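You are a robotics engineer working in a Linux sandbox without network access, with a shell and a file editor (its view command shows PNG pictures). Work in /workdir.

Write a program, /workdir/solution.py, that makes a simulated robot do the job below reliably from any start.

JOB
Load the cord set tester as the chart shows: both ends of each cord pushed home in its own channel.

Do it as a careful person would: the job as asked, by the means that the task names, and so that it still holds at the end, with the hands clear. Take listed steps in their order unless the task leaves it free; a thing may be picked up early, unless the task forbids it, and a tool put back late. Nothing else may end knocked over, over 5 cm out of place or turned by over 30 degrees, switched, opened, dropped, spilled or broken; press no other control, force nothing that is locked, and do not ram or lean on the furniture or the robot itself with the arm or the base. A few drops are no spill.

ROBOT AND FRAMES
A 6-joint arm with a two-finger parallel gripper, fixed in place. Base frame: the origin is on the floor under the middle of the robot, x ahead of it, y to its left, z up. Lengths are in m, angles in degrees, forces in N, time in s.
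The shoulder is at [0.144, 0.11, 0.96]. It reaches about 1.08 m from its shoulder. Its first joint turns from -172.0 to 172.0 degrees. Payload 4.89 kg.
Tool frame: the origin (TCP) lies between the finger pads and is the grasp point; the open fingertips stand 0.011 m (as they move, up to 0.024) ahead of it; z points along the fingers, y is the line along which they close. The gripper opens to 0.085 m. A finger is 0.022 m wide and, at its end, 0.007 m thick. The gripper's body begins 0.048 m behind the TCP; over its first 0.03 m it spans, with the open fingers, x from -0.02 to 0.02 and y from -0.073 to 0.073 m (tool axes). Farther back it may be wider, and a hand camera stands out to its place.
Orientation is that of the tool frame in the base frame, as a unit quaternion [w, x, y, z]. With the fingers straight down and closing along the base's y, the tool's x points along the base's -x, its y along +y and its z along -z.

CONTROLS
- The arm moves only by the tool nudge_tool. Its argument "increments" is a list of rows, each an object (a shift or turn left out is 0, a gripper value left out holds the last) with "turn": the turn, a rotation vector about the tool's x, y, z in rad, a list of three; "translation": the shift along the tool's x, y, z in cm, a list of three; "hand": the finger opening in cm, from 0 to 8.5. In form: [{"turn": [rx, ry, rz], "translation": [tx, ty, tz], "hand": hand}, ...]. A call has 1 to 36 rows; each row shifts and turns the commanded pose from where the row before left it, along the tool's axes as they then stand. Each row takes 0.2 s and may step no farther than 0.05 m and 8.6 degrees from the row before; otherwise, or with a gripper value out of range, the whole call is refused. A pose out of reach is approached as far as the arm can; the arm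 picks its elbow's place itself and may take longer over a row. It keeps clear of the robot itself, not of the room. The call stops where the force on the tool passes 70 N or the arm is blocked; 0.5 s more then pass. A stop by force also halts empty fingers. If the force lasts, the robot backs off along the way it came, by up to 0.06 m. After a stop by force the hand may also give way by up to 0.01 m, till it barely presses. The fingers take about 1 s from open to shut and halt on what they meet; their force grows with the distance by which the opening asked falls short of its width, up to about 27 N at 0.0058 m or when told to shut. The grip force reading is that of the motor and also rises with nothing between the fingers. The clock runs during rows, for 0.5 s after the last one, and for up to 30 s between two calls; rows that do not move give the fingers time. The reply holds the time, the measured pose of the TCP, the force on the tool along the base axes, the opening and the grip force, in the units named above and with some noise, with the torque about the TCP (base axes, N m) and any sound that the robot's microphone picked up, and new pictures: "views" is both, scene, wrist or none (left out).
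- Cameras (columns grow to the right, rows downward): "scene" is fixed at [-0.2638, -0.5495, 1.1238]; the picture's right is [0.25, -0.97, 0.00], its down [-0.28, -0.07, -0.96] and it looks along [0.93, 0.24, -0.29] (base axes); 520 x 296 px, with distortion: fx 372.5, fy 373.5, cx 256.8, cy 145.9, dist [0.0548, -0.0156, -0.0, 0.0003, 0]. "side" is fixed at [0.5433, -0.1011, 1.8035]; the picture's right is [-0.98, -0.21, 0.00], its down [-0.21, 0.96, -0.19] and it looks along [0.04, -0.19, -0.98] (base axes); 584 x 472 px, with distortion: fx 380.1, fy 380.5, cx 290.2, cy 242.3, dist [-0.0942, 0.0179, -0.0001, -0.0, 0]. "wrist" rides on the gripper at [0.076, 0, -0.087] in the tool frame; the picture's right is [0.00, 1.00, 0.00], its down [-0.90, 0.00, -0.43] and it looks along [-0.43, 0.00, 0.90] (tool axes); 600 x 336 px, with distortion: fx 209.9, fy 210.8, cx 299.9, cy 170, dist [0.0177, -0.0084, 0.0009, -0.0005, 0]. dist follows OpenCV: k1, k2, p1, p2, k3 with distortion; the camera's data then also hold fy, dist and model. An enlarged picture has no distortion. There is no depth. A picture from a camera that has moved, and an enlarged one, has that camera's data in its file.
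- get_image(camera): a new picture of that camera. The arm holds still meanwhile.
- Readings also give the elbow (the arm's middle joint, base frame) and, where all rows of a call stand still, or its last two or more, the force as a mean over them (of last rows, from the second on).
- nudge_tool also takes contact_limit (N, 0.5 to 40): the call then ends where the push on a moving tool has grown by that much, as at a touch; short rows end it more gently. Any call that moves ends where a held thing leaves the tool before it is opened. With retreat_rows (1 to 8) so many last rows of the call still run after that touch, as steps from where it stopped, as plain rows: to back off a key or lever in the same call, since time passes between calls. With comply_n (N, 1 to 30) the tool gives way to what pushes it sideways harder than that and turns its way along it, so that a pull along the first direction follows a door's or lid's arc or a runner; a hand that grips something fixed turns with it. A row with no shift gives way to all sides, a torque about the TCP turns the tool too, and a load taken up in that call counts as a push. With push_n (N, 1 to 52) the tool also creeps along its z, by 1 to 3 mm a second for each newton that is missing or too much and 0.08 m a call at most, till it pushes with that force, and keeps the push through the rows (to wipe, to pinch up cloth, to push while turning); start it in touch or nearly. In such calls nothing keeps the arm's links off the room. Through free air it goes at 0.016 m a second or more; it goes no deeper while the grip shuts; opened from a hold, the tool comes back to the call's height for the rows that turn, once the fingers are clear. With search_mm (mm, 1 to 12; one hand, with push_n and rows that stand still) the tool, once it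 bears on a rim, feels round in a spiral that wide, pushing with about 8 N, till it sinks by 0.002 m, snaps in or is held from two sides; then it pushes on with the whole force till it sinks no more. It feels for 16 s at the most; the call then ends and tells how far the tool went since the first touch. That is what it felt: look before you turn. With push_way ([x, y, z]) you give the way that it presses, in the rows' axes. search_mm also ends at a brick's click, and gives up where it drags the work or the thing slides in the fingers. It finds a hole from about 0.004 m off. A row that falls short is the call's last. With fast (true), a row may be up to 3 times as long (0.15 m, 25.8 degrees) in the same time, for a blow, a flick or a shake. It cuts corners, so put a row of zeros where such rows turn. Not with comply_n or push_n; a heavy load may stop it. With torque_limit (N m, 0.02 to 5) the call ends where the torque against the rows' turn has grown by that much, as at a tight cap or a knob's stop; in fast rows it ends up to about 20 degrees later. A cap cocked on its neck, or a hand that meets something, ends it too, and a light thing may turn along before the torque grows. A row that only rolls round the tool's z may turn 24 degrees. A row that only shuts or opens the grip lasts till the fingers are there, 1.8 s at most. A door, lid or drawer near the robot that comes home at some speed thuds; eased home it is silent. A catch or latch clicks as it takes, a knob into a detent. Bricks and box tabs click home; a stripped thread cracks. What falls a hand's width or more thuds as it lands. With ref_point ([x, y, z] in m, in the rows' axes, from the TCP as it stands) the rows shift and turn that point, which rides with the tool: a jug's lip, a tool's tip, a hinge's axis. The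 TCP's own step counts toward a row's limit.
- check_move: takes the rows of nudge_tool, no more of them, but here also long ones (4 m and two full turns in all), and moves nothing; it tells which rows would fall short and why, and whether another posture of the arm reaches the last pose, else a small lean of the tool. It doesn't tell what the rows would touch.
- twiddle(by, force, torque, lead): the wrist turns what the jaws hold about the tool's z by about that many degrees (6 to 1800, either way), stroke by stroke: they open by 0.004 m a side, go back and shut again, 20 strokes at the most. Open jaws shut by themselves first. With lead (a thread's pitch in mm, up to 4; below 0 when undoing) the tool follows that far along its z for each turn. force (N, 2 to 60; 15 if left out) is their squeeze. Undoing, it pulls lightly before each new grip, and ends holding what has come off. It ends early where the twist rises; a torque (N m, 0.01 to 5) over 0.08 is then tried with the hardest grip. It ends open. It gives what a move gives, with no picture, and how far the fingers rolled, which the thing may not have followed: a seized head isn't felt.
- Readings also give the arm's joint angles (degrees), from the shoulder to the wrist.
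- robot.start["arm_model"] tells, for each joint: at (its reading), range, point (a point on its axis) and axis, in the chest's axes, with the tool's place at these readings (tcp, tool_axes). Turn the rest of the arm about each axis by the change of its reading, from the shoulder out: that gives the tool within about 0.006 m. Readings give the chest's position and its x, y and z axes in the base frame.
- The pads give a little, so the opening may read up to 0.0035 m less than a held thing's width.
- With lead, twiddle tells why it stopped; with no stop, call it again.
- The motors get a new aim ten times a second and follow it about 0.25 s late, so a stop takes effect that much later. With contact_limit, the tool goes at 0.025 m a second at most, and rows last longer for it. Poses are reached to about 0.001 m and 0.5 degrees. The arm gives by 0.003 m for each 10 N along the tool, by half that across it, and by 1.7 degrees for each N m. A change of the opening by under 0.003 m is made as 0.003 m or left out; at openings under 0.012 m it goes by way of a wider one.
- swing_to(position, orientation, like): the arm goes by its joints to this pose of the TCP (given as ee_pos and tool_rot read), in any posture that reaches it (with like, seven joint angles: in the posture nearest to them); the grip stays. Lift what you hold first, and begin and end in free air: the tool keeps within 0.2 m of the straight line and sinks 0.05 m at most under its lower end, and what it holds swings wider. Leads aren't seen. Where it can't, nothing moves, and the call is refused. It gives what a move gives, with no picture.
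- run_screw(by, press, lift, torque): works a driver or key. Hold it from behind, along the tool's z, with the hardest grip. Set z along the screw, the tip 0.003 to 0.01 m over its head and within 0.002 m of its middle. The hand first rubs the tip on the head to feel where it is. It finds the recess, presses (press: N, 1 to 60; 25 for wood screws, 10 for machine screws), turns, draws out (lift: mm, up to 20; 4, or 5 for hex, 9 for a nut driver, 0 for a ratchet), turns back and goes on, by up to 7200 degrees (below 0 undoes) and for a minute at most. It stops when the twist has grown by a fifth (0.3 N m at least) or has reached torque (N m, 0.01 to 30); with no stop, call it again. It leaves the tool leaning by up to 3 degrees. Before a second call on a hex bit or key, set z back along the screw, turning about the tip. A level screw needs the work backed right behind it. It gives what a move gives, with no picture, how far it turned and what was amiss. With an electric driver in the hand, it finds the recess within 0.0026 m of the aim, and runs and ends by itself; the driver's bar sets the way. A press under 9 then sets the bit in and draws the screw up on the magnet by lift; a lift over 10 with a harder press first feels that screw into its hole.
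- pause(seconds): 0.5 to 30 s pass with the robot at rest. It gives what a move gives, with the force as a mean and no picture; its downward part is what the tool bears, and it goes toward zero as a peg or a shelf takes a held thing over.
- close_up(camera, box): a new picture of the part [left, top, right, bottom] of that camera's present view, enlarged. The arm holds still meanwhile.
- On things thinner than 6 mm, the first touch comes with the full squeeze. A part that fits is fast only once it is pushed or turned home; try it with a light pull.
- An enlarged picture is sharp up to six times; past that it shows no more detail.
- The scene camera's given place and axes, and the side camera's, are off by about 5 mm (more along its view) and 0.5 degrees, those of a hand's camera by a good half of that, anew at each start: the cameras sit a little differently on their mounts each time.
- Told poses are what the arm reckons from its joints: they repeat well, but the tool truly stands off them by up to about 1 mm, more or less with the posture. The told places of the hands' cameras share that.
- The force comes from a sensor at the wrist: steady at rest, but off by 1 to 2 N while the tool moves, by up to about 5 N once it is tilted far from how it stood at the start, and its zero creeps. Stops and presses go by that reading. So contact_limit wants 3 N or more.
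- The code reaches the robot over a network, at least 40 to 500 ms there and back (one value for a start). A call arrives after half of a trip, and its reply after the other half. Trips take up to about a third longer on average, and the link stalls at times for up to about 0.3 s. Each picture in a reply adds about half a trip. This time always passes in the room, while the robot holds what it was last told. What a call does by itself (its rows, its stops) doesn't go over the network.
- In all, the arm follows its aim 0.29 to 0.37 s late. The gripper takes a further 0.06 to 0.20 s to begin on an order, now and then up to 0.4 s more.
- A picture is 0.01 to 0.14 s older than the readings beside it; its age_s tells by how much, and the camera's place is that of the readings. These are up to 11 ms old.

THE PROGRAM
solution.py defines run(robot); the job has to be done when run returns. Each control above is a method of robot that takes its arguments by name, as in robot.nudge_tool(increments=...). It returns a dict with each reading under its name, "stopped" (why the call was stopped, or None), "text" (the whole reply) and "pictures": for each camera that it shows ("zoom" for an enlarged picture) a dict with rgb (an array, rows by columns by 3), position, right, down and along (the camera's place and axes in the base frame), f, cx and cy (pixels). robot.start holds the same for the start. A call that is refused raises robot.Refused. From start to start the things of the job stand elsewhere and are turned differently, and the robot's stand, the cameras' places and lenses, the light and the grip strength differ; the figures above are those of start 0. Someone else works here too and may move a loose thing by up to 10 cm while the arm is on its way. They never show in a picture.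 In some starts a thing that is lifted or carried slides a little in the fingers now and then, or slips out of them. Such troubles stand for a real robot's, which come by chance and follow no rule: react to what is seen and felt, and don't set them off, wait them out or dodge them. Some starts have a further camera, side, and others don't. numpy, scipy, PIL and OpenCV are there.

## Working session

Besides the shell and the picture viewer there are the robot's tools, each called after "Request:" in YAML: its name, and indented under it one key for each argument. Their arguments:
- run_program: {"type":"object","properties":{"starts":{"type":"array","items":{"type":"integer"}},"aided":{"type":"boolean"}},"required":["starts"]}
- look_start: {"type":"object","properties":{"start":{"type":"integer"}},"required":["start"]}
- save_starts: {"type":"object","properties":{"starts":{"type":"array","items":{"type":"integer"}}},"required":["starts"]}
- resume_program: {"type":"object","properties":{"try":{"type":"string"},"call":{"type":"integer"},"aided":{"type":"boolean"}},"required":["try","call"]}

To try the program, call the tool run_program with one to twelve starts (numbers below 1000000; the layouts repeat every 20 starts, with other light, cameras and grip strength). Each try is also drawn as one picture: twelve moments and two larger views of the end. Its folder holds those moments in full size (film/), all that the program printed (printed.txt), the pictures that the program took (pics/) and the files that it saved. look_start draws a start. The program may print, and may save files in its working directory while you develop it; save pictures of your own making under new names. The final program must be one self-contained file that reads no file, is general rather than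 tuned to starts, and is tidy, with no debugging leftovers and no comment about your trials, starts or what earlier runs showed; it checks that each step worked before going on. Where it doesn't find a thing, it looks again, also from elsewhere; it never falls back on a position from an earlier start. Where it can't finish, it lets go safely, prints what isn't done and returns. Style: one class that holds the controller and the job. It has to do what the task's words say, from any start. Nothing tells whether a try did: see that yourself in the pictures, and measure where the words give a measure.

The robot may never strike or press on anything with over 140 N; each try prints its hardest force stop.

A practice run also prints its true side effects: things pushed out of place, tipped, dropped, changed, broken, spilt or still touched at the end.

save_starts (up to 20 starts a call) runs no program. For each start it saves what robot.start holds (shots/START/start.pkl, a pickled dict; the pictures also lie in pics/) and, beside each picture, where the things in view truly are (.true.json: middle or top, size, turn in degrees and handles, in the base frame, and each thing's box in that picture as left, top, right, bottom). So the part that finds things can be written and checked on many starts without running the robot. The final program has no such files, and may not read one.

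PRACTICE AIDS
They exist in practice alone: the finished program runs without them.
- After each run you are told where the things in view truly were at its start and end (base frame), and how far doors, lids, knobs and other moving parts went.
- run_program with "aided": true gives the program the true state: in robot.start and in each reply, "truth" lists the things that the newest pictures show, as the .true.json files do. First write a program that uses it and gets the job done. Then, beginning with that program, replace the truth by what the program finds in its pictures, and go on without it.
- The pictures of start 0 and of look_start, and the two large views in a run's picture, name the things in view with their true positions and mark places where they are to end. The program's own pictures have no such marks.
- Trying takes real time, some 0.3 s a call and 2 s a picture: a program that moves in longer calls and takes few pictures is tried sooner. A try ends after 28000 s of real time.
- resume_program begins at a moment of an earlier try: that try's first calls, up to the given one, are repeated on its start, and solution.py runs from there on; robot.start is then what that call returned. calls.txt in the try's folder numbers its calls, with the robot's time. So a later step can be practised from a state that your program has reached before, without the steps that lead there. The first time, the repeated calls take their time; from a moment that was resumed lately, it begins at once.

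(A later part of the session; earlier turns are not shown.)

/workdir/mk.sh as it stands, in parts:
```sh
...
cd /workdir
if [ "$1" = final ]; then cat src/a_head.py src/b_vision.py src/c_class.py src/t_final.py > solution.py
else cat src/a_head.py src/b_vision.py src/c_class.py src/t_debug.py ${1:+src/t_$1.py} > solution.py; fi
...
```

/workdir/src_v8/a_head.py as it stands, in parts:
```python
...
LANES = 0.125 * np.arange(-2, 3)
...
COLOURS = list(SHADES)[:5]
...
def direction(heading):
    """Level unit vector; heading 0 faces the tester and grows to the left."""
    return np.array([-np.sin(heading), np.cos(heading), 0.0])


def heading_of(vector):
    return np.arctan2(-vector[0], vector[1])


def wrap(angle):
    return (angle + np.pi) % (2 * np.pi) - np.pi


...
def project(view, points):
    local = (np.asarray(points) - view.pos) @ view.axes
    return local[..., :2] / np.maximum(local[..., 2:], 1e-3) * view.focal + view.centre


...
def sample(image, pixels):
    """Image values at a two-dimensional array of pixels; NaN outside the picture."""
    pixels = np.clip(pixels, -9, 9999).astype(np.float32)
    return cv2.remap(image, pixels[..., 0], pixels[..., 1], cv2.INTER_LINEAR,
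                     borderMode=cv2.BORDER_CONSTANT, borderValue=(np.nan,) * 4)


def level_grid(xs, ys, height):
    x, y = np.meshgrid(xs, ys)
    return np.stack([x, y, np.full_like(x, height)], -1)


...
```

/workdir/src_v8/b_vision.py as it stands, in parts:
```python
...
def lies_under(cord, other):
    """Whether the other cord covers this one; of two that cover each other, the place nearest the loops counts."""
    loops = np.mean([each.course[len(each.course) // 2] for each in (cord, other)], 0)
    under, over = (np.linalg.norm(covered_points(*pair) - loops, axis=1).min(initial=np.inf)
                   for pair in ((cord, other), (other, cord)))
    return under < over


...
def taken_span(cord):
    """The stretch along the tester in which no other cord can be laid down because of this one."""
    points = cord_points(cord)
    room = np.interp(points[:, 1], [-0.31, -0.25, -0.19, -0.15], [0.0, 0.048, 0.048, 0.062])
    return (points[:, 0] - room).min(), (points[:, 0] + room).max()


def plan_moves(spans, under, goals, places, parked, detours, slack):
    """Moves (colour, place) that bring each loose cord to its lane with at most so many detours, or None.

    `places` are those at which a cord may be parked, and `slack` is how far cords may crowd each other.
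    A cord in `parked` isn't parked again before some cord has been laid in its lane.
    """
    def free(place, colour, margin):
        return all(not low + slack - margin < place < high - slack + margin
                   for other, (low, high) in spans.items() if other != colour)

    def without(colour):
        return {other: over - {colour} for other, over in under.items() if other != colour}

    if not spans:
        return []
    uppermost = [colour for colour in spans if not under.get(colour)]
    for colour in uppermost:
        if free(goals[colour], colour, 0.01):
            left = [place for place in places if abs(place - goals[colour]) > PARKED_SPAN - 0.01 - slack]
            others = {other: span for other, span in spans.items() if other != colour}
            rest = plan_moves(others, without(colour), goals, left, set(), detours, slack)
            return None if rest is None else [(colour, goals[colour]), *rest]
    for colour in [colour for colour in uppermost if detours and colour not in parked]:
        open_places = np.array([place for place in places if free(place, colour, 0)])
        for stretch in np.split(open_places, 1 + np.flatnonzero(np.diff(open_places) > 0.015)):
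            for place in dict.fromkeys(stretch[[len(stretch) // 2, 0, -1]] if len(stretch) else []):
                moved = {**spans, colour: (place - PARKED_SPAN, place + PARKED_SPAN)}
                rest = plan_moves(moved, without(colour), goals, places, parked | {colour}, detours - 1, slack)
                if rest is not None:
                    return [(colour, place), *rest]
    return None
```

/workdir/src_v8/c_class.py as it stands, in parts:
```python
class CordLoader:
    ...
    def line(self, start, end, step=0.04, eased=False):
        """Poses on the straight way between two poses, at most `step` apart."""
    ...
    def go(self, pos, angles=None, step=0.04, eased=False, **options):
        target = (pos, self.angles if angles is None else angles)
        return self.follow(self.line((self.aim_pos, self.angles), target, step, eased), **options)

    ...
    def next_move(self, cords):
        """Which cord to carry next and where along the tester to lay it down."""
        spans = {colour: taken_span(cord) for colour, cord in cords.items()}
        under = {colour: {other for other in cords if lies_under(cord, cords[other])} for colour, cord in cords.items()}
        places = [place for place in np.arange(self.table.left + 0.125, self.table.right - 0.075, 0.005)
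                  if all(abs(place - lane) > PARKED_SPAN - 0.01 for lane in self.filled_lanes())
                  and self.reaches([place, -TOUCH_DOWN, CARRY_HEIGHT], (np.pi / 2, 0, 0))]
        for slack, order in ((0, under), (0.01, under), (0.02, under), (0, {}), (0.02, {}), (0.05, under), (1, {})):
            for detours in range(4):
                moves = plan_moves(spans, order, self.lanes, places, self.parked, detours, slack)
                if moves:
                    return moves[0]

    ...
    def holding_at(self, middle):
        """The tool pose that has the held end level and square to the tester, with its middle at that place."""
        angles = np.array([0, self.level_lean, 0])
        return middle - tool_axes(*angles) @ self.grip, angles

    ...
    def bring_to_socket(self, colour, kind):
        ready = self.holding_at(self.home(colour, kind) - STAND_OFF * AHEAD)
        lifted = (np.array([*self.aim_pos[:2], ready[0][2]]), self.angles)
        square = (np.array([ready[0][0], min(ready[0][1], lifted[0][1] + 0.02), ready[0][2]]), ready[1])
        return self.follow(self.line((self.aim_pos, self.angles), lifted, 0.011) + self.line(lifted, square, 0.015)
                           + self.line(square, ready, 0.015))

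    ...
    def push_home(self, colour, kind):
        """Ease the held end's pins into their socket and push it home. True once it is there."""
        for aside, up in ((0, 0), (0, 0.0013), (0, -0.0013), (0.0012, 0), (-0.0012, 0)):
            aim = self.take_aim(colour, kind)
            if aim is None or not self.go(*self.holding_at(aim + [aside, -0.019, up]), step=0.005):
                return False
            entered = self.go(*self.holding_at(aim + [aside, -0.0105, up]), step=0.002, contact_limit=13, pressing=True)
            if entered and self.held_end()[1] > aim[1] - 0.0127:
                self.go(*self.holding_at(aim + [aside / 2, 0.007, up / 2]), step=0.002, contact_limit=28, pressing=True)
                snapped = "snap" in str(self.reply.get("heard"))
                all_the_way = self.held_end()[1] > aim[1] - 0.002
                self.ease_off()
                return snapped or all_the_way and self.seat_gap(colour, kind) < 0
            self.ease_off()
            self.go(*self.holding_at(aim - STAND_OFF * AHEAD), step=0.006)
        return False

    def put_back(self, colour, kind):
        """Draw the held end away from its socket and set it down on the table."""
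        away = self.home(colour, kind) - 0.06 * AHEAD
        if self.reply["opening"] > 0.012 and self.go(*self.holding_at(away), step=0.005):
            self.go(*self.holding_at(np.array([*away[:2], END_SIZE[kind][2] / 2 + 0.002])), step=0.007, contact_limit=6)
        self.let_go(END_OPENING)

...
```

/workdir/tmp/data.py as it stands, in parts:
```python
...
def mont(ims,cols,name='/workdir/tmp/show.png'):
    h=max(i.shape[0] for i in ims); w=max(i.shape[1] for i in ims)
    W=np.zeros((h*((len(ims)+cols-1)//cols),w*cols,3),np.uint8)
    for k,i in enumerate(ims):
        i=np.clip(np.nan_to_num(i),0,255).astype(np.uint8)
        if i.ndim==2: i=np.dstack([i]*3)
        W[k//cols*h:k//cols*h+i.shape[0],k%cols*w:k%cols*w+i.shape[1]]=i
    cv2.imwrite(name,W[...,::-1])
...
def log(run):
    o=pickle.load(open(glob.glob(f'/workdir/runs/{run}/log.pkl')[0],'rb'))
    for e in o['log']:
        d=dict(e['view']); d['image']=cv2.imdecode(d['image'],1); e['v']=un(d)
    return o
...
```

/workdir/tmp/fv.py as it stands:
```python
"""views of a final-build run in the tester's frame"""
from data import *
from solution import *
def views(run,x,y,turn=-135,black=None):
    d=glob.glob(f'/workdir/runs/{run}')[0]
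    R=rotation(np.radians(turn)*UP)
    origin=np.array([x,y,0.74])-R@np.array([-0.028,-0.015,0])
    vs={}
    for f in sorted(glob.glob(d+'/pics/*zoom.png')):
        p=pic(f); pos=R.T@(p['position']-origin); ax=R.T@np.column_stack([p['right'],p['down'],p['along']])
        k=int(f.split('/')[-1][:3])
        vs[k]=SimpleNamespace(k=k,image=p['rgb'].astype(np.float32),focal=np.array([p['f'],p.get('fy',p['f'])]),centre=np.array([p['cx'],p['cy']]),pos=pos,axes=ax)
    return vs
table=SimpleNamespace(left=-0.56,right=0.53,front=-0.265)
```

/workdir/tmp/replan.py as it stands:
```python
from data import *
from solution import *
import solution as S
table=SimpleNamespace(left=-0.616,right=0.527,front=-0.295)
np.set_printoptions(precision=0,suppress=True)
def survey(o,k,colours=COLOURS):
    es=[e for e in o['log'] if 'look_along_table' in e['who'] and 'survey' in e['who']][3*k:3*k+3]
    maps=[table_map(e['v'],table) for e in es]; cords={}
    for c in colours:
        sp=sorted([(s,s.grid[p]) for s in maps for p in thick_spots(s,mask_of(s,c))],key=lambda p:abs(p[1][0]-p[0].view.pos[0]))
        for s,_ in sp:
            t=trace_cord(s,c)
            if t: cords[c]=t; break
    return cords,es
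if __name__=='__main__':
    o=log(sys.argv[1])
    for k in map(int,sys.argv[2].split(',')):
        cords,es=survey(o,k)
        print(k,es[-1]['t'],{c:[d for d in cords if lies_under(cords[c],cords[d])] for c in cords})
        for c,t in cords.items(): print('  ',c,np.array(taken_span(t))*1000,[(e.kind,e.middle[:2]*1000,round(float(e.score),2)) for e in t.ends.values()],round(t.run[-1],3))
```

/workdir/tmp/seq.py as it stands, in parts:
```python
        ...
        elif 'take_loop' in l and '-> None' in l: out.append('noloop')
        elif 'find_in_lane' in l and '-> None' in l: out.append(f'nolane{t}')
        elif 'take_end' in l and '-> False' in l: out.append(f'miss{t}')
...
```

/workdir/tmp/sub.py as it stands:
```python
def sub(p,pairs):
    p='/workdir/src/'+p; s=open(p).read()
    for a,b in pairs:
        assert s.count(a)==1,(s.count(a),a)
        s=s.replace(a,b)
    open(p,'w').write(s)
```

View /workdir/tmp/show.png

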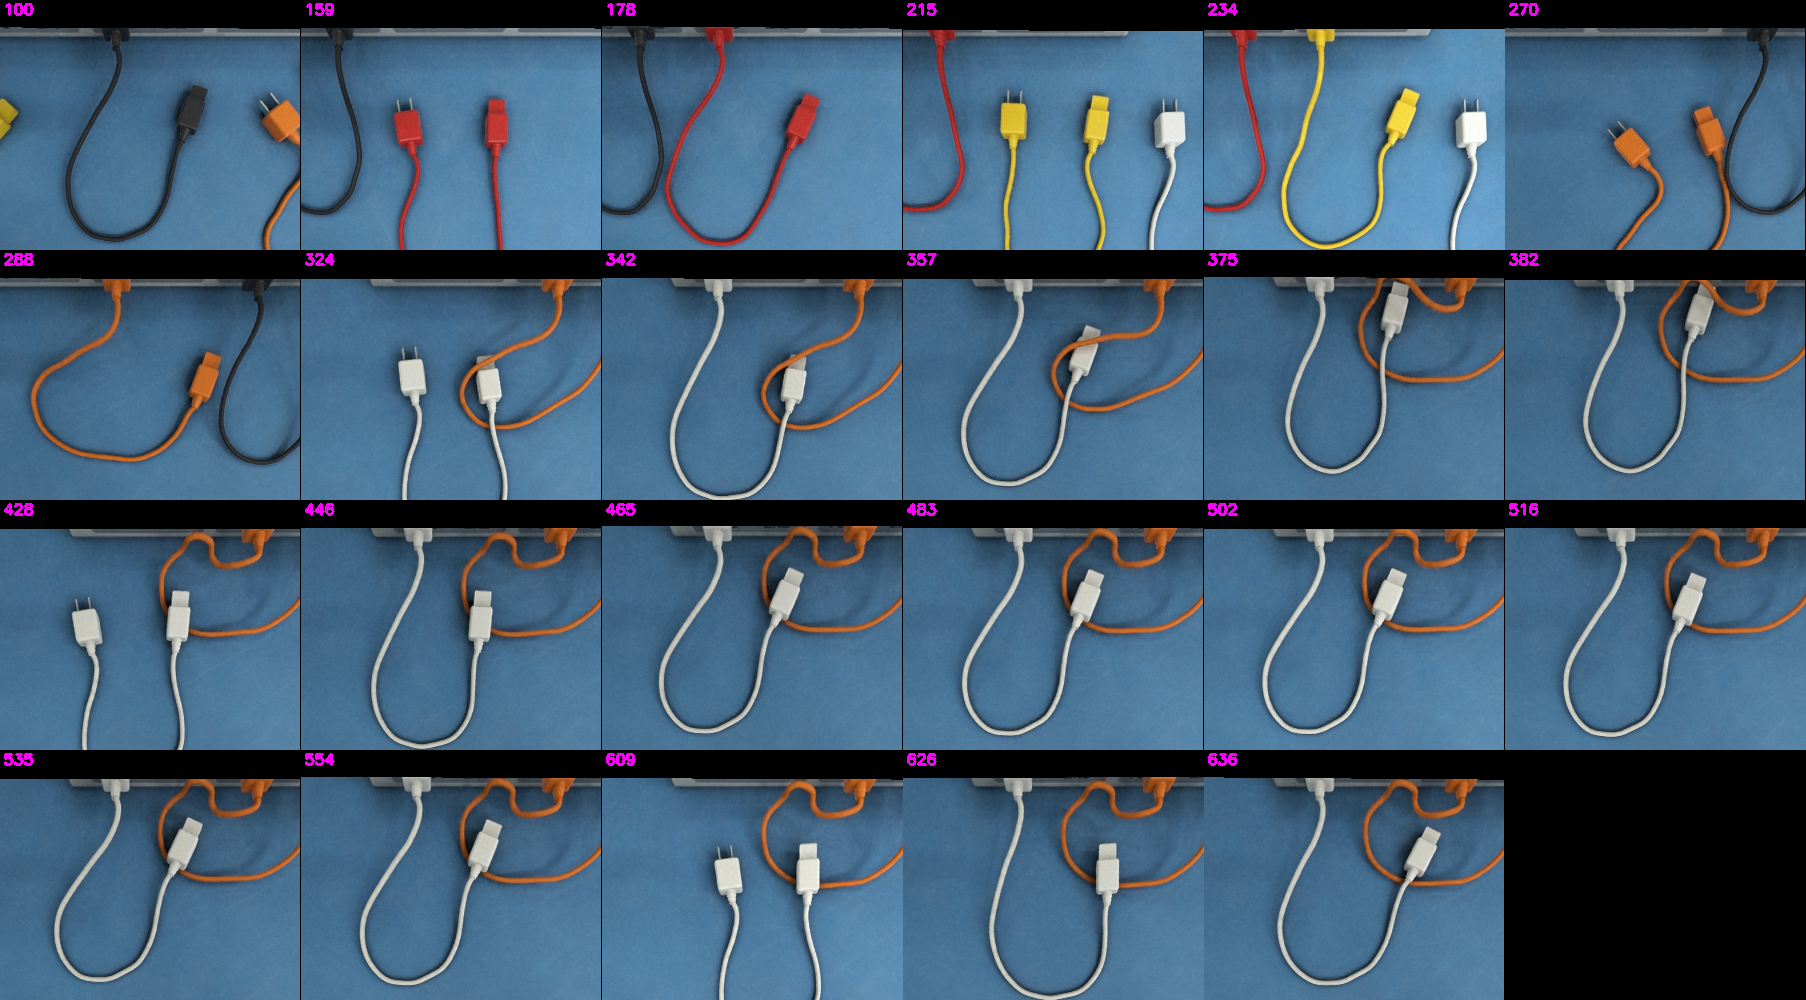

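```bash
cd /workdir/tmp; cat > t24.py <<'EOF'
from replan import *
def lean(c):
    mouth=np.mean([e.middle for e in c.ends.values()],0); apex=c.course[np.abs(c.run-c.run[-1]/2).argmin()]
    return np.degrees(wrap(heading_of(sum(direction(e.heading) for e in c.ends.values()))-heading_of(mouth-apex)))
for run in sys.argv[1:]:
    o=log(run); n=len([e for e in o['log'] if 'look_along_table' in e['who'] and 'survey' in e['who']])//3
    rows={c:[] for c in COLOURS}
    for k in range(n):
        cords,_=survey(o,k)
        for c in cords:
            if max(e.middle[1] for e in cords[c].ends.values())<-0.04: rows[c].append(round(lean(cords[c])))
    print(run,' '.join(c[0]+str(v).replace(' ','') for c,v in rows.items()),flush=True)
EOF
OMP_NUM_THREADS=1 python3 t24.py 038_start725 029_start305 029_start308 038_start731 039_start729 039_start712 039_start713 > a.txt & OMP_NUM_THREADS=1 python3 t24.py 039_start745 033_start508 039_start719 039_start707 039_start714 038_start703 038_start749 > b.txt; wait; cat a.txt b.txt
```

```text
038_start725 w[4,4,5,4,3,5,4] o[32,30,31,36,36,37] b[6,7] r[8,8,8,7] y[-6,-5,-5,-4,-5]
029_start305 w[4,2,0,1,1,3,3] o[31,31,31,35,35,35] b[5,5] r[7,7,7,7] y[-6,-6,-6,-6,-5]
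029_start308 w[3,3,3,5,4,3,3] o[5,3,3,3,3] b[7,7,6,6,5,7] r[7,8,7] y[-5,-5,-5,-5]
038_start731 w[5,8,9,8,9,9] o[-3,-2,-2,-2,-2] b[6,6,6,3,5,4,4] r[7,8,7,6,6,6,6,5] y[-6,-7,-6,-6]
039_start729 w[5,-6,-4,-6,-5] o[-3,-3,-3,-4,-3,-3] b[5,7,5,7,8,4,7] r[7,7,6,6,7,7,7,7] y[-3,-2,-2,-2,-12,-13,-13,-13,-13]
039_start712 w[4,5,4,0,2,1,2] o[-2,-3,-1,-1,-1,-1,-1,-2] b[7,8,8,9,11,8] r[6,6,5,7] y[-5,-3,-3,-3,-3]
039_start713 w[3,4,5,4,5,4,4,5] o[-7,-3,-4,-3,-1,-1,-1] b[7,7,7] r[9,4,4,3,3] y[-5,-5,-5,-5,-5,-4]
039_start745 w[5,3,2,4,4,4,3] o[31,31,31,38,38,38] b[7,5] r[8,7,6,7] y[-6,-6,-5,-5,-5]
033_start508 w[4,2,2,2,2,4,2] o[4,3,4,4,5] b[6,5,7,6,7,5] r[8,7,6] y[-4,-5,-4,-5]
039_start719 w[5,5,2,3,2,2,3] o[-4,-4,-4,-4,-5,-5,-4,-5] b[4,5,6] r[7,6,7,6,8] y[-3,-13,-13,-12,-12,-12]
039_start707 w[5,4,5,4,5,4,4] o[-4,-5,-3,-3,-2] b[6,6,6,5,5,8] r[6,5,5] y[-5,-6,-5,-5]
039_start714 w[5,5,5,4,3,3] o[-3,-3,-2,-4,-3,-4,-3] b[5,4,4,5,4] r[7,8] y[-7,-8,-7]
038_start703 w[5,3,4,3,3,3,3] o[-3,-3,-3,-2,-1,-2] b[5,5] r[6,5,5,6] y[-5,-6,-6,-6,-6]
038_start749 w[5,-6,-6,-5,-6,-6,-5] o[-3,-4,-3,-4,-3,-3,-3,-3] b[5,5,8,6,5,6,8,6,8] r[7,6,7,7,7,7,7,7,7,6] y[-2,-2,-2,-1,-2,-10,-12,-12,-12,-12,-12]
```

```bash
cd /workdir/tmp; python3 - <<'EOF'
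from fv import *
vs=views('040_start805',0.665,-0.399); ims=[]
for k,v in vs.items():
    if 343<=k<=382 or 447<=k<=480:
        im=cv2.resize(v.image.astype(np.uint8),(400,224)); cv2.putText(im,str(k),(3,14),0,0.5,(255,0,255),2); ims.append(im)
mont(ims,5)
EOF
```

```text
(no output)
```

View /workdir/tmp/show.png

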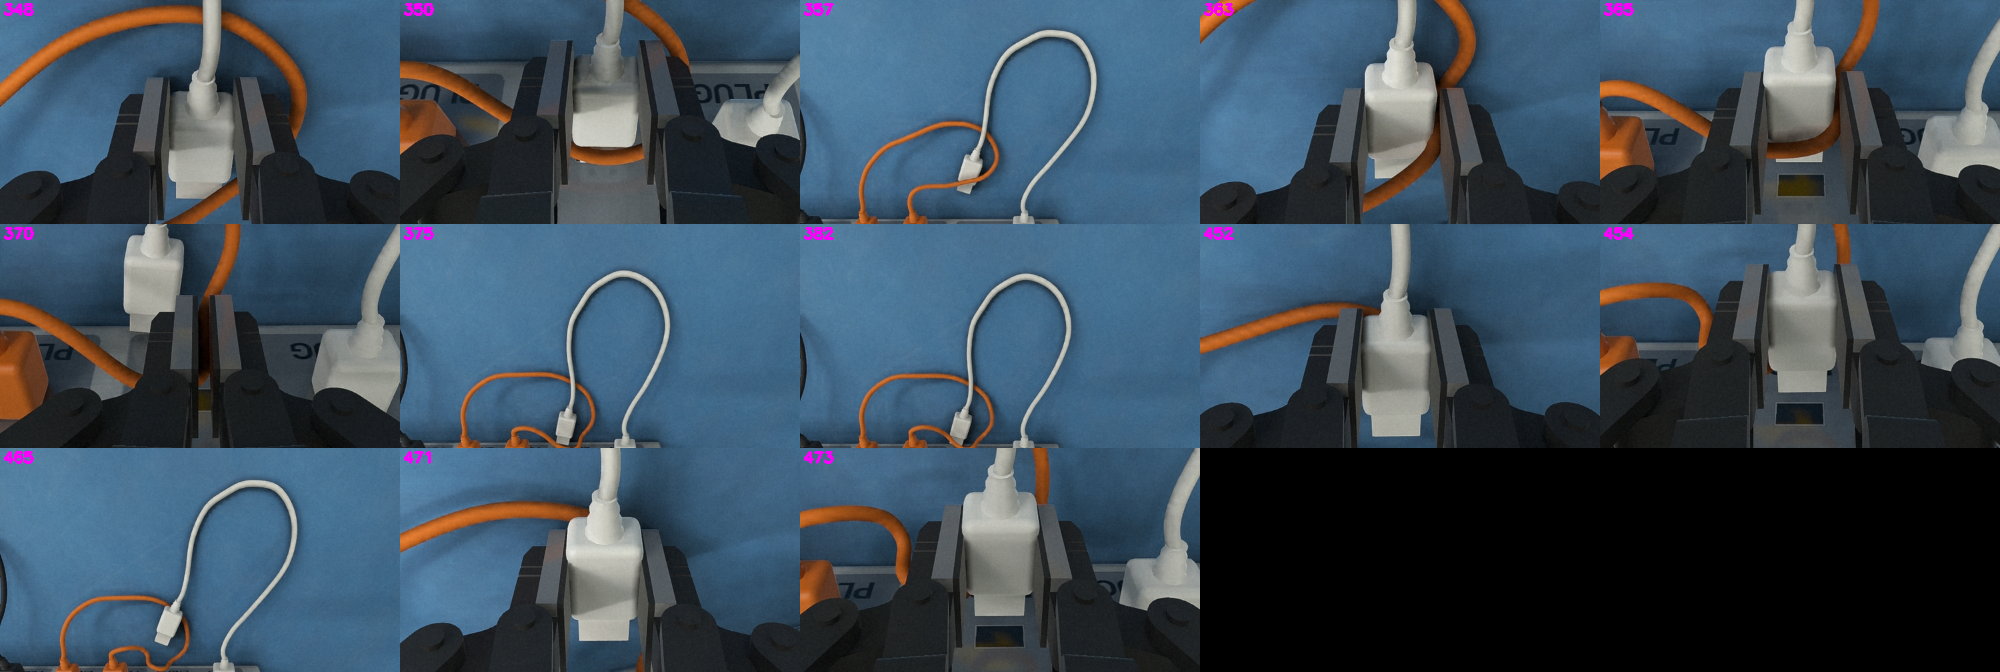

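```bash
cd /workdir; python3 - <<'EOF'
import sys; sys.path.insert(0,'tmp')
from sub import sub
sub('b_vision.py',[
('''def plan_moves(spans, under, goals, places, parked, detours, slack):
    """Moves (colour, place) that bring each loose cord to its lane with at most so many detours, or None.

''','''def leaning(cord):
    """The side, -1 or 1, to which the loop of a bent cord will lean once it is plugged in; 0 for a straight one."""
    mouth = np.mean([end.middle for end in cord.ends.values()], 0)
    pointing = sum(direction(end.heading) for end in cord.ends.values())
    bend = wrap(heading_of(mouth - cord.course[len(cord.course) // 2]) - heading_of(pointing))
    return int(np.sign(bend)) if abs(bend) > np.radians(18) else 0


def plan_moves(spans, under, waits, goals, places, parked, detours, slack):
    """Moves (colour, place) that bring each loose cord to its lane with at most so many detours, or None.

    `under` names the cords that lie on each, and `waits` the one that has to be in its lane before it.
'''),
('''        if free(goals[colour], colour, 0.01):''','''        if waits.get(colour) not in spans and free(goals[colour], colour, 0.01):'''),
('''plan_moves(others, without(colour), goals, left,''','''plan_moves(others, without(colour), waits, goals, left,'''),
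('''plan_moves(moved, without(colour), goals, places, parked | {colour}, detours - 1, slack)''','''plan_moves(moved, without(colour), waits, goals, places, parked | {colour}, detours - 1, slack)'''),
])
sub('c_class.py',[
('''        """Which cord to carry next and where along the tester to lay it down."""
''','''        """Which cord to carry next and where along the tester to lay it down.

        A cord whose loop will lean into the next lane waits till that lane is filled.
        """
        row = list(self.lanes)
        leans = {colour: row[np.clip(row.index(colour) + leaning(cord), 0, len(row) - 1)]
                 for colour, cord in cords.items()}
        waits = {colour: other for colour, other in leans.items() if leans.get(other) != colour}
'''),
('plan_moves(spans, order, self.lanes,','plan_moves(spans, order, waits, self.lanes,'),
('''                           + self.line(square, ready, 0.015))''','''                           + self.line(square, ready, 0.015), contact_limit=13)'''),
('''            if aim is None or not self.go(*self.holding_at(aim + [aside, -0.019, up]), step=0.005):''',
'''            if aim is None or not self.go(*self.holding_at(aim + [aside, -0.019, up]), step=0.005, contact_limit=13):'''),
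('''self.go(*self.holding_at(away), step=0.005):''','''self.go(*self.holding_at(away), step=0.005, contact_limit=36):'''),
])
EOF
./mk.sh; awk 'length>120' src/[abc]_*.py; cd tmp; cat > t25.py <<'EOF'
from replan import *
import time
LN=dict(zip(COLOURS,LANES))
for run in sys.argv[1:]:
    o=log(run); cords,_=survey(o,0)
    row=list(LN); leans={c:row[np.clip(row.index(c)+leaning(t),0,4)] for c,t in cords.items()}
    waits={c:x for c,x in leans.items() if leans.get(x)!=c}
    spans={c:taken_span(t) for c,t in cords.items()}; under={c:{d for d in cords if lies_under(t,cords[d])} for c,t in cords.items()}
    places=list(np.arange(table.left+0.125,table.right-0.075,0.005))
    for w in ({},waits,{'orange':'black'},{'black':'orange','red':'yellow'},{'yellow':'red'}):
        t0=time.time()
        m=next((s,m) for s,order in ((0,under),(0.01,under),(0.02,under),(0,{}),(0.02,{}),(0.05,under),(1,{})) for d in range(4) if (m:=plan_moves(spans,order,w,LN,places,set(),d,s)))
        print(run,w,m[0],[(c[0],round(float(p),2)) for c,p in m[1]],round(time.time()-t0,1))
EOF
python3 t25.py 038_start725 039_start729 039_start712; grep -h "put_back" -B3 ../runs/02*/log.txt ../runs/03*/log.txt | grep -c unplug
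```

```text
038_start725 {} 0 [('w', -0.48), ('b', 0.0), ('o', -0.35), ('r', 0.12), ('y', 0.25), ('o', -0.12), ('w', -0.25)] 0.0
038_start725 {'orange': 'white'} 0 [('w', -0.48), ('b', 0.0), ('o', 0.4), ('r', 0.12), ('y', 0.25), ('w', -0.25), ('o', -0.12)] 0.0
038_start725 {'orange': 'black'} 0 [('w', -0.48), ('b', 0.0), ('o', -0.35), ('r', 0.12), ('y', 0.25), ('o', -0.12), ('w', -0.25)] 0.0
038_start725 {'black': 'orange', 'red': 'yellow'} 0 [('w', -0.48), ('o', 0.02), ('r', 0.45), ('y', 0.25), ('o', -0.12), ('b', 0.0), ('w', -0.25), ('r', 0.12)] 0.1
038_start725 {'yellow': 'red'} 0 [('w', -0.48), ('b', 0.0), ('o', -0.35), ('r', 0.12), ('y', 0.25), ('o', -0.12), ('w', -0.25)] 0.0
039_start729 {} 0 [('b', -0.49), ('y', 0.42), ('w', -0.25), ('o', -0.12), ('b', 0.0), ('r', 0.12), ('y', 0.25)] 0.0
039_start729 {} 0 [('b', -0.49), ('y', 0.42), ('w', -0.25), ('o', -0.12), ('b', 0.0), ('r', 0.12), ('y', 0.25)] 0.0
039_start729 {'orange': 'black'} 0 [('b', -0.49), ('y', 0.42), ('w', -0.25), ('b', 0.0), ('o', -0.12), ('r', 0.12), ('y', 0.25)] 0.0
039_start729 {'black': 'orange', 'red': 'yellow'} 0 [('o', -0.44), ('b', 0.12), ('r', 0.45), ('y', 0.25), ('w', -0.25), ('o', -0.12), ('b', 0.0), ('r', 0.12)] 0.0
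039_start729 {'yellow': 'red'} 0 [('b', -0.49), ('y', 0.42), ('w', -0.25), ('o', -0.12), ('b', 0.0), ('r', 0.12), ('y', 0.25)] 0.0
039_start712 {} 0 [('o', -0.43), ('w', 0.41), ('r', 0.12), ('y', 0.25), ('o', -0.12), ('b', 0.0), ('w', -0.25)] 0.0
039_start712 {} 0 [('o', -0.43), ('w', 0.41), ('r', 0.12), ('y', 0.25), ('o', -0.12), ('b', 0.0), ('w', -0.25)] 0.0
039_start712 {'orange': 'black'} 0 [('o', -0.43), ('w', 0.41), ('r', 0.12), ('y', 0.25), ('b', 0.0), ('w', -0.25), ('o', -0.12)] 0.0
039_start712 {'black': 'orange', 'red': 'yellow'} 0 [('o', -0.43), ('w', 0.41), ('r', -0.05), ('y', 0.25), ('r', 0.12), ('o', -0.12), ('b', 0.0), ('w', -0.25)] 0.0
039_start712 {'yellow': 'red'} 0 [('o', -0.43), ('w', 0.41), ('r', 0.12), ('y', 0.25), ('o', -0.12), ('b', 0.0), ('w', -0.25)] 0.0
0
```

Request:
run_program:
  starts: [825,845,865,885,705,801,803,810]

```text
start 825: the program ran to its end; ended at 683 s after 351 calls; force stops 0; side effects: none; picture: runs/041_start825/film.png
truly, at the start (base frame, m): white cord middle [0.537, -0.268, 0.744]; white plug middle [0.626, -0.336, 0.749], turned -136.0 degrees; white connector middle [0.578, -0.372, 0.748], turned -144.0 degrees; orange cord middle [0.411, -0.429, 0.744]; orange plug middle [0.495, -0.459, 0.749], turned -97.0 degrees; orange connector middle [0.487, -0.519, 0.748], turned -105.0 degrees; black cord middle [0.797, -0.047, 0.744]; black plug middle [0.878, -0.126, 0.749], turned -142.0 degrees; black connector middle [0.826, -0.156, 0.748], turned -150.0 degrees; red cord middle [0.32, -0.379, 0.743]; red plug middle [0.37, -0.481, 0.749], turned -160.0 degrees; red connector middle [0.31, -0.491, 0.748], turned -168.0 degrees; yellow cord middle [0.705, -0.136, 0.744]; yellow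 plug middle [0.757, -0.236, 0.749], turned -169.0 degrees; yellow connector middle [0.698, -0.248, 0.748], turned -177.0 degrees
truly, at the end (base frame, m): white cord middle [0.75, -0.163, 0.76]; white plug middle [0.842, -0.222, 0.78], turned -135.0 degrees; white connector middle [0.802, -0.261, 0.78], turned -135.0 degrees; orange cord middle [0.697, -0.236, 0.77]; orange plug middle [0.753, -0.31, 0.78], turned -135.0 degrees; orange connector middle [0.713, -0.35, 0.78], turned -135.0 degrees; black cord middle [0.574, -0.339, 0.76]; black plug middle [0.665, -0.399, 0.78], turned -135.0 degrees; black connector middle [0.625, -0.438, 0.78], turned -135.0 degrees; red cord middle [0.487, -0.427, 0.76]; red plug middle [0.576, -0.487, 0.78], turned -135.0 degrees; red connector middle [0.536, -0.526, 0.78], turned -135.0 degrees; yellow cord middle [0.388, -0.525, 0.761]; yellow plug middle [0.488, -0.575, 0.78], turned -135.0 degrees; yellow connector middle [0.448, -0.615, 0.78], turned -135.0 degrees
All cords are plugged in.

start 845: the program ran to its end; ended at 736 s after 386 calls; force stops 0; side effects: none; picture: runs/041_start845/film.png
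truly, at the start (base frame, m): white cord middle [0.537, -0.268, 0.744]; white plug middle [0.626, -0.336, 0.749], turned -136.0 degrees; white connector middle [0.578, -0.372, 0.748], turned -144.0 degrees; orange cord middle [0.411, -0.429, 0.744]; orange plug middle [0.495, -0.459, 0.749], turned -97.0 degrees; orange connector middle [0.487, -0.519, 0.748], turned -105.0 degrees; black cord middle [0.797, -0.047, 0.744]; black plug middle [0.878, -0.126, 0.749], turned -142.0 degrees; black connector middle [0.826, -0.156, 0.748], turned -150.0 degrees; red cord middle [0.32, -0.379, 0.743]; red plug middle [0.37, -0.481, 0.749], turned -160.0 degrees; red connector middle [0.31, -0.491, 0.748], turned -168.0 degrees; yellow cord middle [0.705, -0.136, 0.744]; yellow plug middle [0.757, -0.236, 0.749], turned -169.0 degrees; yellow connector middle [0.698, -0.248, 0.748], turned -177.0 degrees
truly, at the end (base frame, m): white cord middle [0.75, -0.163, 0.76]; white plug middle [0.842, -0.222, 0.78], turned -135.0 degrees; white connector middle [0.802, -0.261, 0.78], turned -135.0 degrees; orange cord middle [0.702, -0.239, 0.761]; orange plug middle [0.753, -0.31, 0.78], turned -135.0 degrees; orange connector middle [0.713, -0.349, 0.779], turned -135.0 degrees; black cord middle [0.574, -0.339, 0.76]; black plug middle [0.665, -0.399, 0.78], turned -135.0 degrees; black connector middle [0.625, -0.438, 0.78], turned -135.0 degrees; red cord middle [0.488, -0.428, 0.774]; red plug middle [0.576, -0.487, 0.78], turned -135.0 degrees; red connector middle [0.536, -0.526, 0.78], turned -135.0 degrees; yellow cord middle [0.388, -0.525, 0.76]; yellow plug middle [0.488, -0.575, 0.78], turned -135.0 degrees; yellow connector middle [0.448, -0.615, 0.78], turned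 -135.0 degrees
All cords are plugged in.

start 865: the program ran to its end; ended at 673 s after 351 calls; force stops 0; side effects: none; picture: runs/041_start865/film.png
truly, at the start (base frame, m): white cord middle [0.537, -0.268, 0.744]; white plug middle [0.626, -0.336, 0.749], turned -136.0 degrees; white connector middle [0.578, -0.372, 0.748], turned -144.0 degrees; orange cord middle [0.411, -0.429, 0.744]; orange plug middle [0.495, -0.459, 0.749], turned -97.0 degrees; orange connector middle [0.487, -0.519, 0.748], turned -105.0 degrees; black cord middle [0.797, -0.047, 0.744]; black plug middle [0.878, -0.126, 0.749], turned -142.0 degrees; black connector middle [0.826, -0.156, 0.748], turned -150.0 degrees; red cord middle [0.32, -0.379, 0.743]; red plug middle [0.37, -0.481, 0.749], turned -160.0 degrees; red connector middle [0.31, -0.491, 0.748], turned -168.0 degrees; yellow cord middle [0.705, -0.136, 0.744]; yellow plug middle [0.757, -0.236, 0.749], turned -169.0 degrees; yellow connector middle [0.698, -0.248, 0.748], turned -177.0 degrees
truly, at the end (base frame, m): white cord middle [0.75, -0.163, 0.76]; white plug middle [0.841, -0.222, 0.78], turned -135.0 degrees; white connector middle [0.802, -0.261, 0.78], turned -135.0 degrees; orange cord middle [0.698, -0.237, 0.772]; orange plug middle [0.753, -0.31, 0.78], turned -135.0 degrees; orange connector middle [0.713, -0.349, 0.78], turned -135.0 degrees; black cord middle [0.574, -0.339, 0.76]; black plug middle [0.665, -0.399, 0.78], turned -135.0 degrees; black connector middle [0.625, -0.438, 0.78], turned -135.0 degrees; red cord middle [0.489, -0.428, 0.773]; red plug middle [0.576, -0.487, 0.78], turned -135.0 degrees; red connector middle [0.536, -0.526, 0.78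], turned -135.0 degrees; yellow cord middle [0.388, -0.525, 0.761]; yellow plug middle [0.488, -0.575, 0.78], turned -135.0 degrees; yellow connector middle [0.448, -0.615, 0.78], turned -135.0 degrees
All cords are plugged in.

start 885: the program ran to its end; ended at 728 s after 342 calls; force stops 0; side effects: none; picture: runs/041_start885/film.png
truly, at the start (base frame, m): white cord middle [0.537, -0.268, 0.744]; white plug middle [0.626, -0.336, 0.749], turned -136.0 degrees; white connector middle [0.578, -0.372, 0.748], turned -144.0 degrees; orange cord middle [0.411, -0.429, 0.744]; orange plug middle [0.495, -0.459, 0.749], turned -97.0 degrees; orange connector middle [0.487, -0.519, 0.748], turned -105.0 degrees; black cord middle [0.797, -0.047, 0.744]; black plug middle [0.878, -0.126, 0.749], turned -142.0 degrees; black connector middle [0.826, -0.156, 0.748], turned -150.0 degrees; red cord middle [0.32, -0.379, 0.743]; red plug middle [0.37, -0.481, 0.749], turned -160.0 degrees; red connector middle [0.31, -0.491, 0.748], turned -168.0 degrees; yellow cord middle [0.705, -0.136, 0.744]; yellow plug middle [0.757, -0.236, 0.749], turned -169.0 degrees; yellow connector middle [0.698, -0.248, 0.748], turned -177.0 degrees
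truly, at the end (base frame, m): white cord middle [0.75, -0.163, 0.762]; white plug middle [0.841, -0.222, 0.78], turned -135.0 degrees; white connector middle [0.802, -0.261, 0.78], turned -135.0 degrees; orange cord middle [0.701, -0.238, 0.761]; orange plug middle [0.753, -0.31, 0.78], turned -135.0 degrees; orange connector middle [0.713, -0.35, 0.78], turned -135.0 degrees; black cord middle [0.575, -0.34, 0.771]; black plug middle [0.665, -0.399, 0.78], turned -135.0 degrees; black connector middle [0.625, -0.438, 0.78], turned -135.0 degrees; red cord middle [0.487, -0.427, 0.76]; red plug middle [0.576, -0.487, 0.78], turned -135.0 degrees; red connector middle [0.536, -0.526, 0.78], turned -135.0 degrees; yellow cord middle [0.388, -0.525, 0.761]; yellow plug middle [0.488, -0.575, 0.78], turned -135.0 degrees; yellow connector middle [0.448, -0.615, 0.78], turned -135.0 degrees
All cords are plugged in.

start 705: the program ran to its end; ended at 714 s after 351 calls; force stops 0; side effects: none; picture: runs/041_start705/film.png
truly, at the start (base frame, m): white cord middle [0.537, -0.268, 0.744]; white plug middle [0.626, -0.336, 0.749], turned -136.0 degrees; white connector middle [0.578, -0.372, 0.748], turned -144.0 degrees; orange cord middle [0.411, -0.429, 0.744]; orange plug middle [0.495, -0.459, 0.749], turned -97.0 degrees; orange connector middle [0.487, -0.519, 0.748], turned -105.0 degrees; black cord middle [0.797, -0.047, 0.744]; black plug middle [0.878, -0.126, 0.749], turned -142.0 degrees; black connector middle [0.826, -0.156, 0.748], turned -150.0 degrees; red cord middle [0.32, -0.379, 0.743]; red plug middle [0.37, -0.481, 0.749], turned -160.0 degrees; red connector middle [0.31, -0.491, 0.748], turned -168.0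 degrees; yellow cord middle [0.705, -0.136, 0.744]; yellow plug middle [0.757, -0.236, 0.749], turned -169.0 degrees; yellow connector middle [0.698, -0.248, 0.748], turned -177.0 degrees
truly, at the end (base frame, m): white cord middle [0.75, -0.163, 0.76]; white plug middle [0.841, -0.222, 0.78], turned -135.0 degrees; white connector middle [0.802, -0.261, 0.78], turned -135.0 degrees; orange cord middle [0.698, -0.236, 0.769]; orange plug middle [0.753, -0.31, 0.78], turned -135.0 degrees; orange connector middle [0.713, -0.35, 0.78], turned -135.0 degrees; black cord middle [0.574, -0.34, 0.761]; black plug middle [0.665, -0.399, 0.78], turned -135.0 degrees; black connector middle [0.625, -0.438, 0.78], turned -135.0 degrees; red cord middle [0.487, -0.427, 0.76]; red plug middle [0.576, -0.487, 0.78], turned -135.0 degrees; red connector middle [0.536, -0.526, 0.78], turned -135.0 degrees; yellow cord middle [0.388, -0.525, 0.761]; yellow plug middle [0.488, -0.575, 0.78], turned -135.0 degrees; yellow connector middle [0.448, -0.615, 0.78], turned -135.0 degrees
All cords are plugged in.

start 801: the program ran to its end; ended at 730 s after 385 calls; force stops 0; side effects: none; picture: runs/041_start801/film.png
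truly, at the start (base frame, m): white cord middle [0.425, -0.362, 0.744]; white plug middle [0.508, -0.438, 0.749], turned -141.0 degrees; white connector middle [0.457, -0.47, 0.748], turned -149.0 degrees; orange cord middle [0.291, -0.506, 0.744]; orange plug middle [0.404, -0.512, 0.749], turned -107.0 degrees; orange connector middle [0.385, -0.569, 0.748], turned -115.0 degrees; black cord middle [0.626, -0.096, 0.744]; black plug middle [0.689, -0.19, 0.749], turned -153.0 degrees; black connector middle [0.632, -0.209, 0.748], turned -161.0 degrees; red cord middle [0.236, -0.605, 0.744]; red plug middle [0.319, -0.681, 0.749], turned -139.0 degrees; red connector middle [0.268, -0.713, 0.748], turned -146.0 degrees; yellow cord middle [0.485, -0.277, 0.744]; yellow plug middle [0.592, -0.313, 0.749], turned -125.0 degrees; yellow connector middle [0.559, -0.363, 0.748], turned -133.0 degrees
truly, at the end (base frame, m): white cord middle [0.679, -0.234, 0.761]; white plug middle [0.771, -0.293, 0.78], turned -135.0 degrees; white connector middle [0.731, -0.332, 0.78], turned -135.0 degrees; orange cord middle [0.584, -0.328, 0.76]; orange plug middle [0.682, -0.381, 0.779], turned -135.0 degrees; orange connector middle [0.643, -0.42, 0.78], turned -135.0 degrees; black cord middle [0.504, -0.41, 0.761]; black plug middle [0.594, -0.469, 0.78], turned -135.0 degrees; black connector middle [0.554, -0.509, 0.78], turned -135.0 degrees; red cord middle [0.416, -0.498, 0.76]; red plug middle [0.506, -0.558, 0.78], turned -135.0 degrees; red connector middle [0.466, -0.597, 0.78], turned -135.0 degrees; yellow cord middle [0.318, -0.595, 0.76]; yellow plug middle [0.417, -0.646, 0.78], turned -135.0 degrees; yellow connector middle [0.377, -0.685, 0.779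], turned -135.0 degrees; loading chart middle [0.698, -0.745, 0.873], turned -138.0 degrees
All cords are plugged in.

start 803: the program ran to its end; ended at 731 s after 333 calls; force stops 0; side effects: none; picture: runs/041_start803/film.png
truly, at the start (base frame, m): white cord middle [0.455, -0.219, 0.744]; white plug middle [0.568, -0.224, 0.749], turned -101.0 degrees; white connector middle [0.549, -0.281, 0.748], turned -109.0 degrees; orange cord middle [0.355, -0.275, 0.744]; orange plug middle [0.455, -0.326, 0.749], turned -131.0 degrees; orange connector middle [0.415, -0.371, 0.748], turned -139.0 degrees; black cord middle [0.615, 0.017, 0.744]; black plug middle [0.728, 0.007, 0.749], turned -102.0 degrees; black connector middle [0.706, -0.049, 0.748], turned -110.0 degrees; red cord middle [0.233, -0.48, 0.744]; red plug middle [0.344, -0.498, 0.749], turned -106.0 degrees; red connector middle [0.319, -0.552, 0.748], turned -114.0 degrees; yellow cord middle [0.573, -0.073, 0.744]; yellow plug middle [0.676, -0.12, 0.749], turned -131.0 degrees; yellow connector middle [0.638, -0.166, 0.748], turned -139.0 degrees
truly, at the end (base frame, m): white cord middle [0.715, -0.057, 0.761]; white plug middle [0.806, -0.116, 0.78], turned -135.0 degrees; white connector middle [0.766, -0.155, 0.78], turned -135.0 degrees; orange cord middle [0.62, -0.152, 0.761]; orange plug middle [0.718, -0.204, 0.78], turned -135.0 degrees; orange connector middle [0.678, -0.244, 0.78], turned -135.0 degrees; black cord middle [0.539, -0.233, 0.761]; black plug middle [0.629, -0.293, 0.78], turned -135.0 degrees; black connector middle [0.589, -0.332, 0.78], turned -135.0 degrees; red cord middle [0.452, -0.321, 0.76]; red plug middle [0.541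, -0.381, 0.78], turned -135.0 degrees; red connector middle [0.501, -0.42, 0.78], turned -135.0 degrees; yellow cord middle [0.353, -0.419, 0.761]; yellow plug middle [0.453, -0.47, 0.78], turned -135.0 degrees; yellow connector middle [0.413, -0.509, 0.78], turned -135.0 degrees
All cords are plugged in.

start 810: the program ran to its end; ended at 705 s after 334 calls; force stops 0; side effects: none; picture: runs/041_start810/film.png
truly, at the start (base frame, m): white cord middle [0.427, -0.349, 0.744]; white plug middle [0.51, -0.426, 0.749], turned -141.0 degrees; white connector middle [0.458, -0.457, 0.748], turned -149.0 degrees; orange cord middle [0.276, -0.473, 0.744]; orange plug middle [0.384, -0.51, 0.749], turned -123.0 degrees; orange connector middle [0.349, -0.559, 0.748], turned -131.0 degrees; black cord middle [0.707, -0.096, 0.744]; black plug middle [0.781, -0.181, 0.749], turned -146.0 degrees; black connector middle [0.727, -0.207, 0.748], turned -154.0 degrees; red cord middle [0.161, -0.548, 0.744]; red plug middle [0.273, -0.56, 0.749], turned -103.0 degrees; red connector middle [0.251, -0.616, 0.748], turned -111.0 degrees; yellow cord middle [0.505, -0.172, 0.744]; yellow plug middle [0.587, -0.251, 0.749], turned -150.0 degrees; yellow connector middle [0.535, -0.281, 0.748], turned -158.0 degrees
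truly, at the end (base frame, m): white cord middle [0.644, -0.199, 0.761]; white plug middle [0.735, -0.257, 0.78], turned -135.0 degrees; white connector middle [0.695, -0.297, 0.78], turned -135.0 degrees; orange cord middle [0.549, -0.292, 0.76]; orange plug middle [0.647, -0.346, 0.78], turned -135.0 degrees; orange connector middle [0.607, -0.385, 0.78], turned -135.0 degrees; black cord middle [0.468, -0.375, 0.761]; black plug middle [0.559, -0.434, 0.78], turned -135.0 degrees; black connector middle [0.519, -0.473, 0.78], turned -135.0 degrees; red cord middle [0.381, -0.462, 0.76]; red plug middle [0.47, -0.522, 0.78], turned -135.0 degrees; red connector middle [0.43, -0.562, 0.78], turned -135.0 degrees; yellow cord middle [0.282, -0.56, 0.761]; yellow plug middle [0.382, -0.611, 0.78], turned -135.0 degrees; yellow connector middle [0.342, -0.65, 0.78], turned -135.0 degrees
All cords are plugged in.
```

```bash
cd /workdir; python3 tmp/seq.py 041 | cut -c1-330; grep -h -o "heard: [^F]*" runs/041_*/log.txt | sort | uniq -c | sort -rn | cut -c1-150; grep -H "stop: in" runs/041_*/log.txt | grep -v snap | cut -c10-170 | head -20; grep -H "take_aim" runs/041_*/log.txt | grep end_shift | awk '{gsub(/[\[\]]/," "); if ($4=="None" || $4*$4+$5*$5>2.2) print}' | cut -c10-100
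cd tmp; python3 - <<'EOF'
from replan import *
ims=[]
for run in ('041_start825','041_start845','041_start865','041_start885','041_start705'):
    o=log(run); es=[e for e in o['log'] if 'find_in_lane' in e['who']][-2:]
    for e in es:
        v=e['v']; x=v.pos[0]; g=level_grid(np.arange(x-.15,x+.15,.001),np.arange(0.03,-.22,-.001),0.003)
        im=np.nan_to_num(sample(v.image,project(v,g))).astype(np.uint8).copy(); cv2.putText(im,run[-3:],(3,14),0,0.5,(255,0,255),2); ims.append(im)
mont(ims,6)
EOF
```

```text
041_start705 | 46:w0.404 | 91:b0.0 + + | 196:o-0.39 | 242:r0.125 + + | 343:y0.25 + + | 445:o-0.43 | 484:w-0.25 + + | 590:o-0.12 + +
041_start801 | 45:b-0.49 | 90:w-0.25 + + | 189:o-0.36 | 232:r0.125 + + | 329:y0.25 fail389 + fail448 + | 492:o-0.12 + + | 587:b0.0 + fail668 +
041_start803 | 52:w-0.43 | 102:b0.0 + + | 215:o-0.29 | 263:r0.125 + + | 374:y0.25 + + | 489:o-0.12 + + | 597:w-0.25 + +
041_start810 | 52:w-0.48 | 100:b0.0 + + | 212:o-0.31 | 260:r0.125 + + | 365:y0.25 + + | 472:o-0.12 + + | 577:w-0.25 + +
041_start825 | 43:w0.403 | 88:b0.0 + + | 188:o-0.39 | 233:r0.125 + + | 330:y0.25 + + | 429:o-0.43 | 466:w-0.25 + + | 567:o-0.12 + +
041_start845 | 47:w0.403 | 92:b0.0 + + | 190:o-0.39 | 235:r0.125 + + | 333:y0.25 + + | 431:o-0.43 | 467:w-0.25 fail521 fail544 + + | 612:o-0.12 + miss684 +
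041_start865 | 44:w0.404 | 88:b0.0 + + | 185:o-0.39 | 232:r0.125 + + | 329:y0.25 + + | 424:o-0.43 | 460:w-0.25 + + | 557:o-0.12 + +
041_start885 | 54:w0.403 | 103:b0.0 + + | 214:o-0.39 | 262:r0.125 + + | 367:y0.25 + + | 476:w-0.25 + + | 587:o-0.12 + miss667 +
    261 heard: None 
     80 heard: snap 
start801/log.txt:     t448 stop: in row 9: the force on the tool changed by as much a heard: None F [-0.8  5.8  0.4] open 0.0207 y -1.2
start801/log.txt:     t673 stop: in row 5: the force on the tool changed by as much a heard: None F [ 0.4 -0.   0.2] open 0.0212 y -59.4
start845/log.txt:     t525 stop: in row 5: the force on the tool changed by as much a heard: None F [-0.4  0.1  0.8] open 0.024 y -59.5
start845/log.txt:     t548 stop: in row 5: the force on the tool changed by as much a heard: None F [-0.8  0.4  0.3] open 0.024 y -59.5
start845/log.txt:     t682 stop: in row 3: the force on the tool changed by as much a heard: None F [ 0.  -0.4 -0.5] open 0.038 y -107.5
start885/log.txt:     t665 stop: in row 3: the force on the tool changed by as much a heard: None F [ 0.4 -0.8  2.5] open 0.0376 y -93.4
start801/log.txt:       end_shift take_aim  -1.1 -2.4 
start845/log.txt:       end_shift take_aim  -0.1 -7.1 
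start845/log.txt:       end_shift take_aim  -0.3 -3.3 
```

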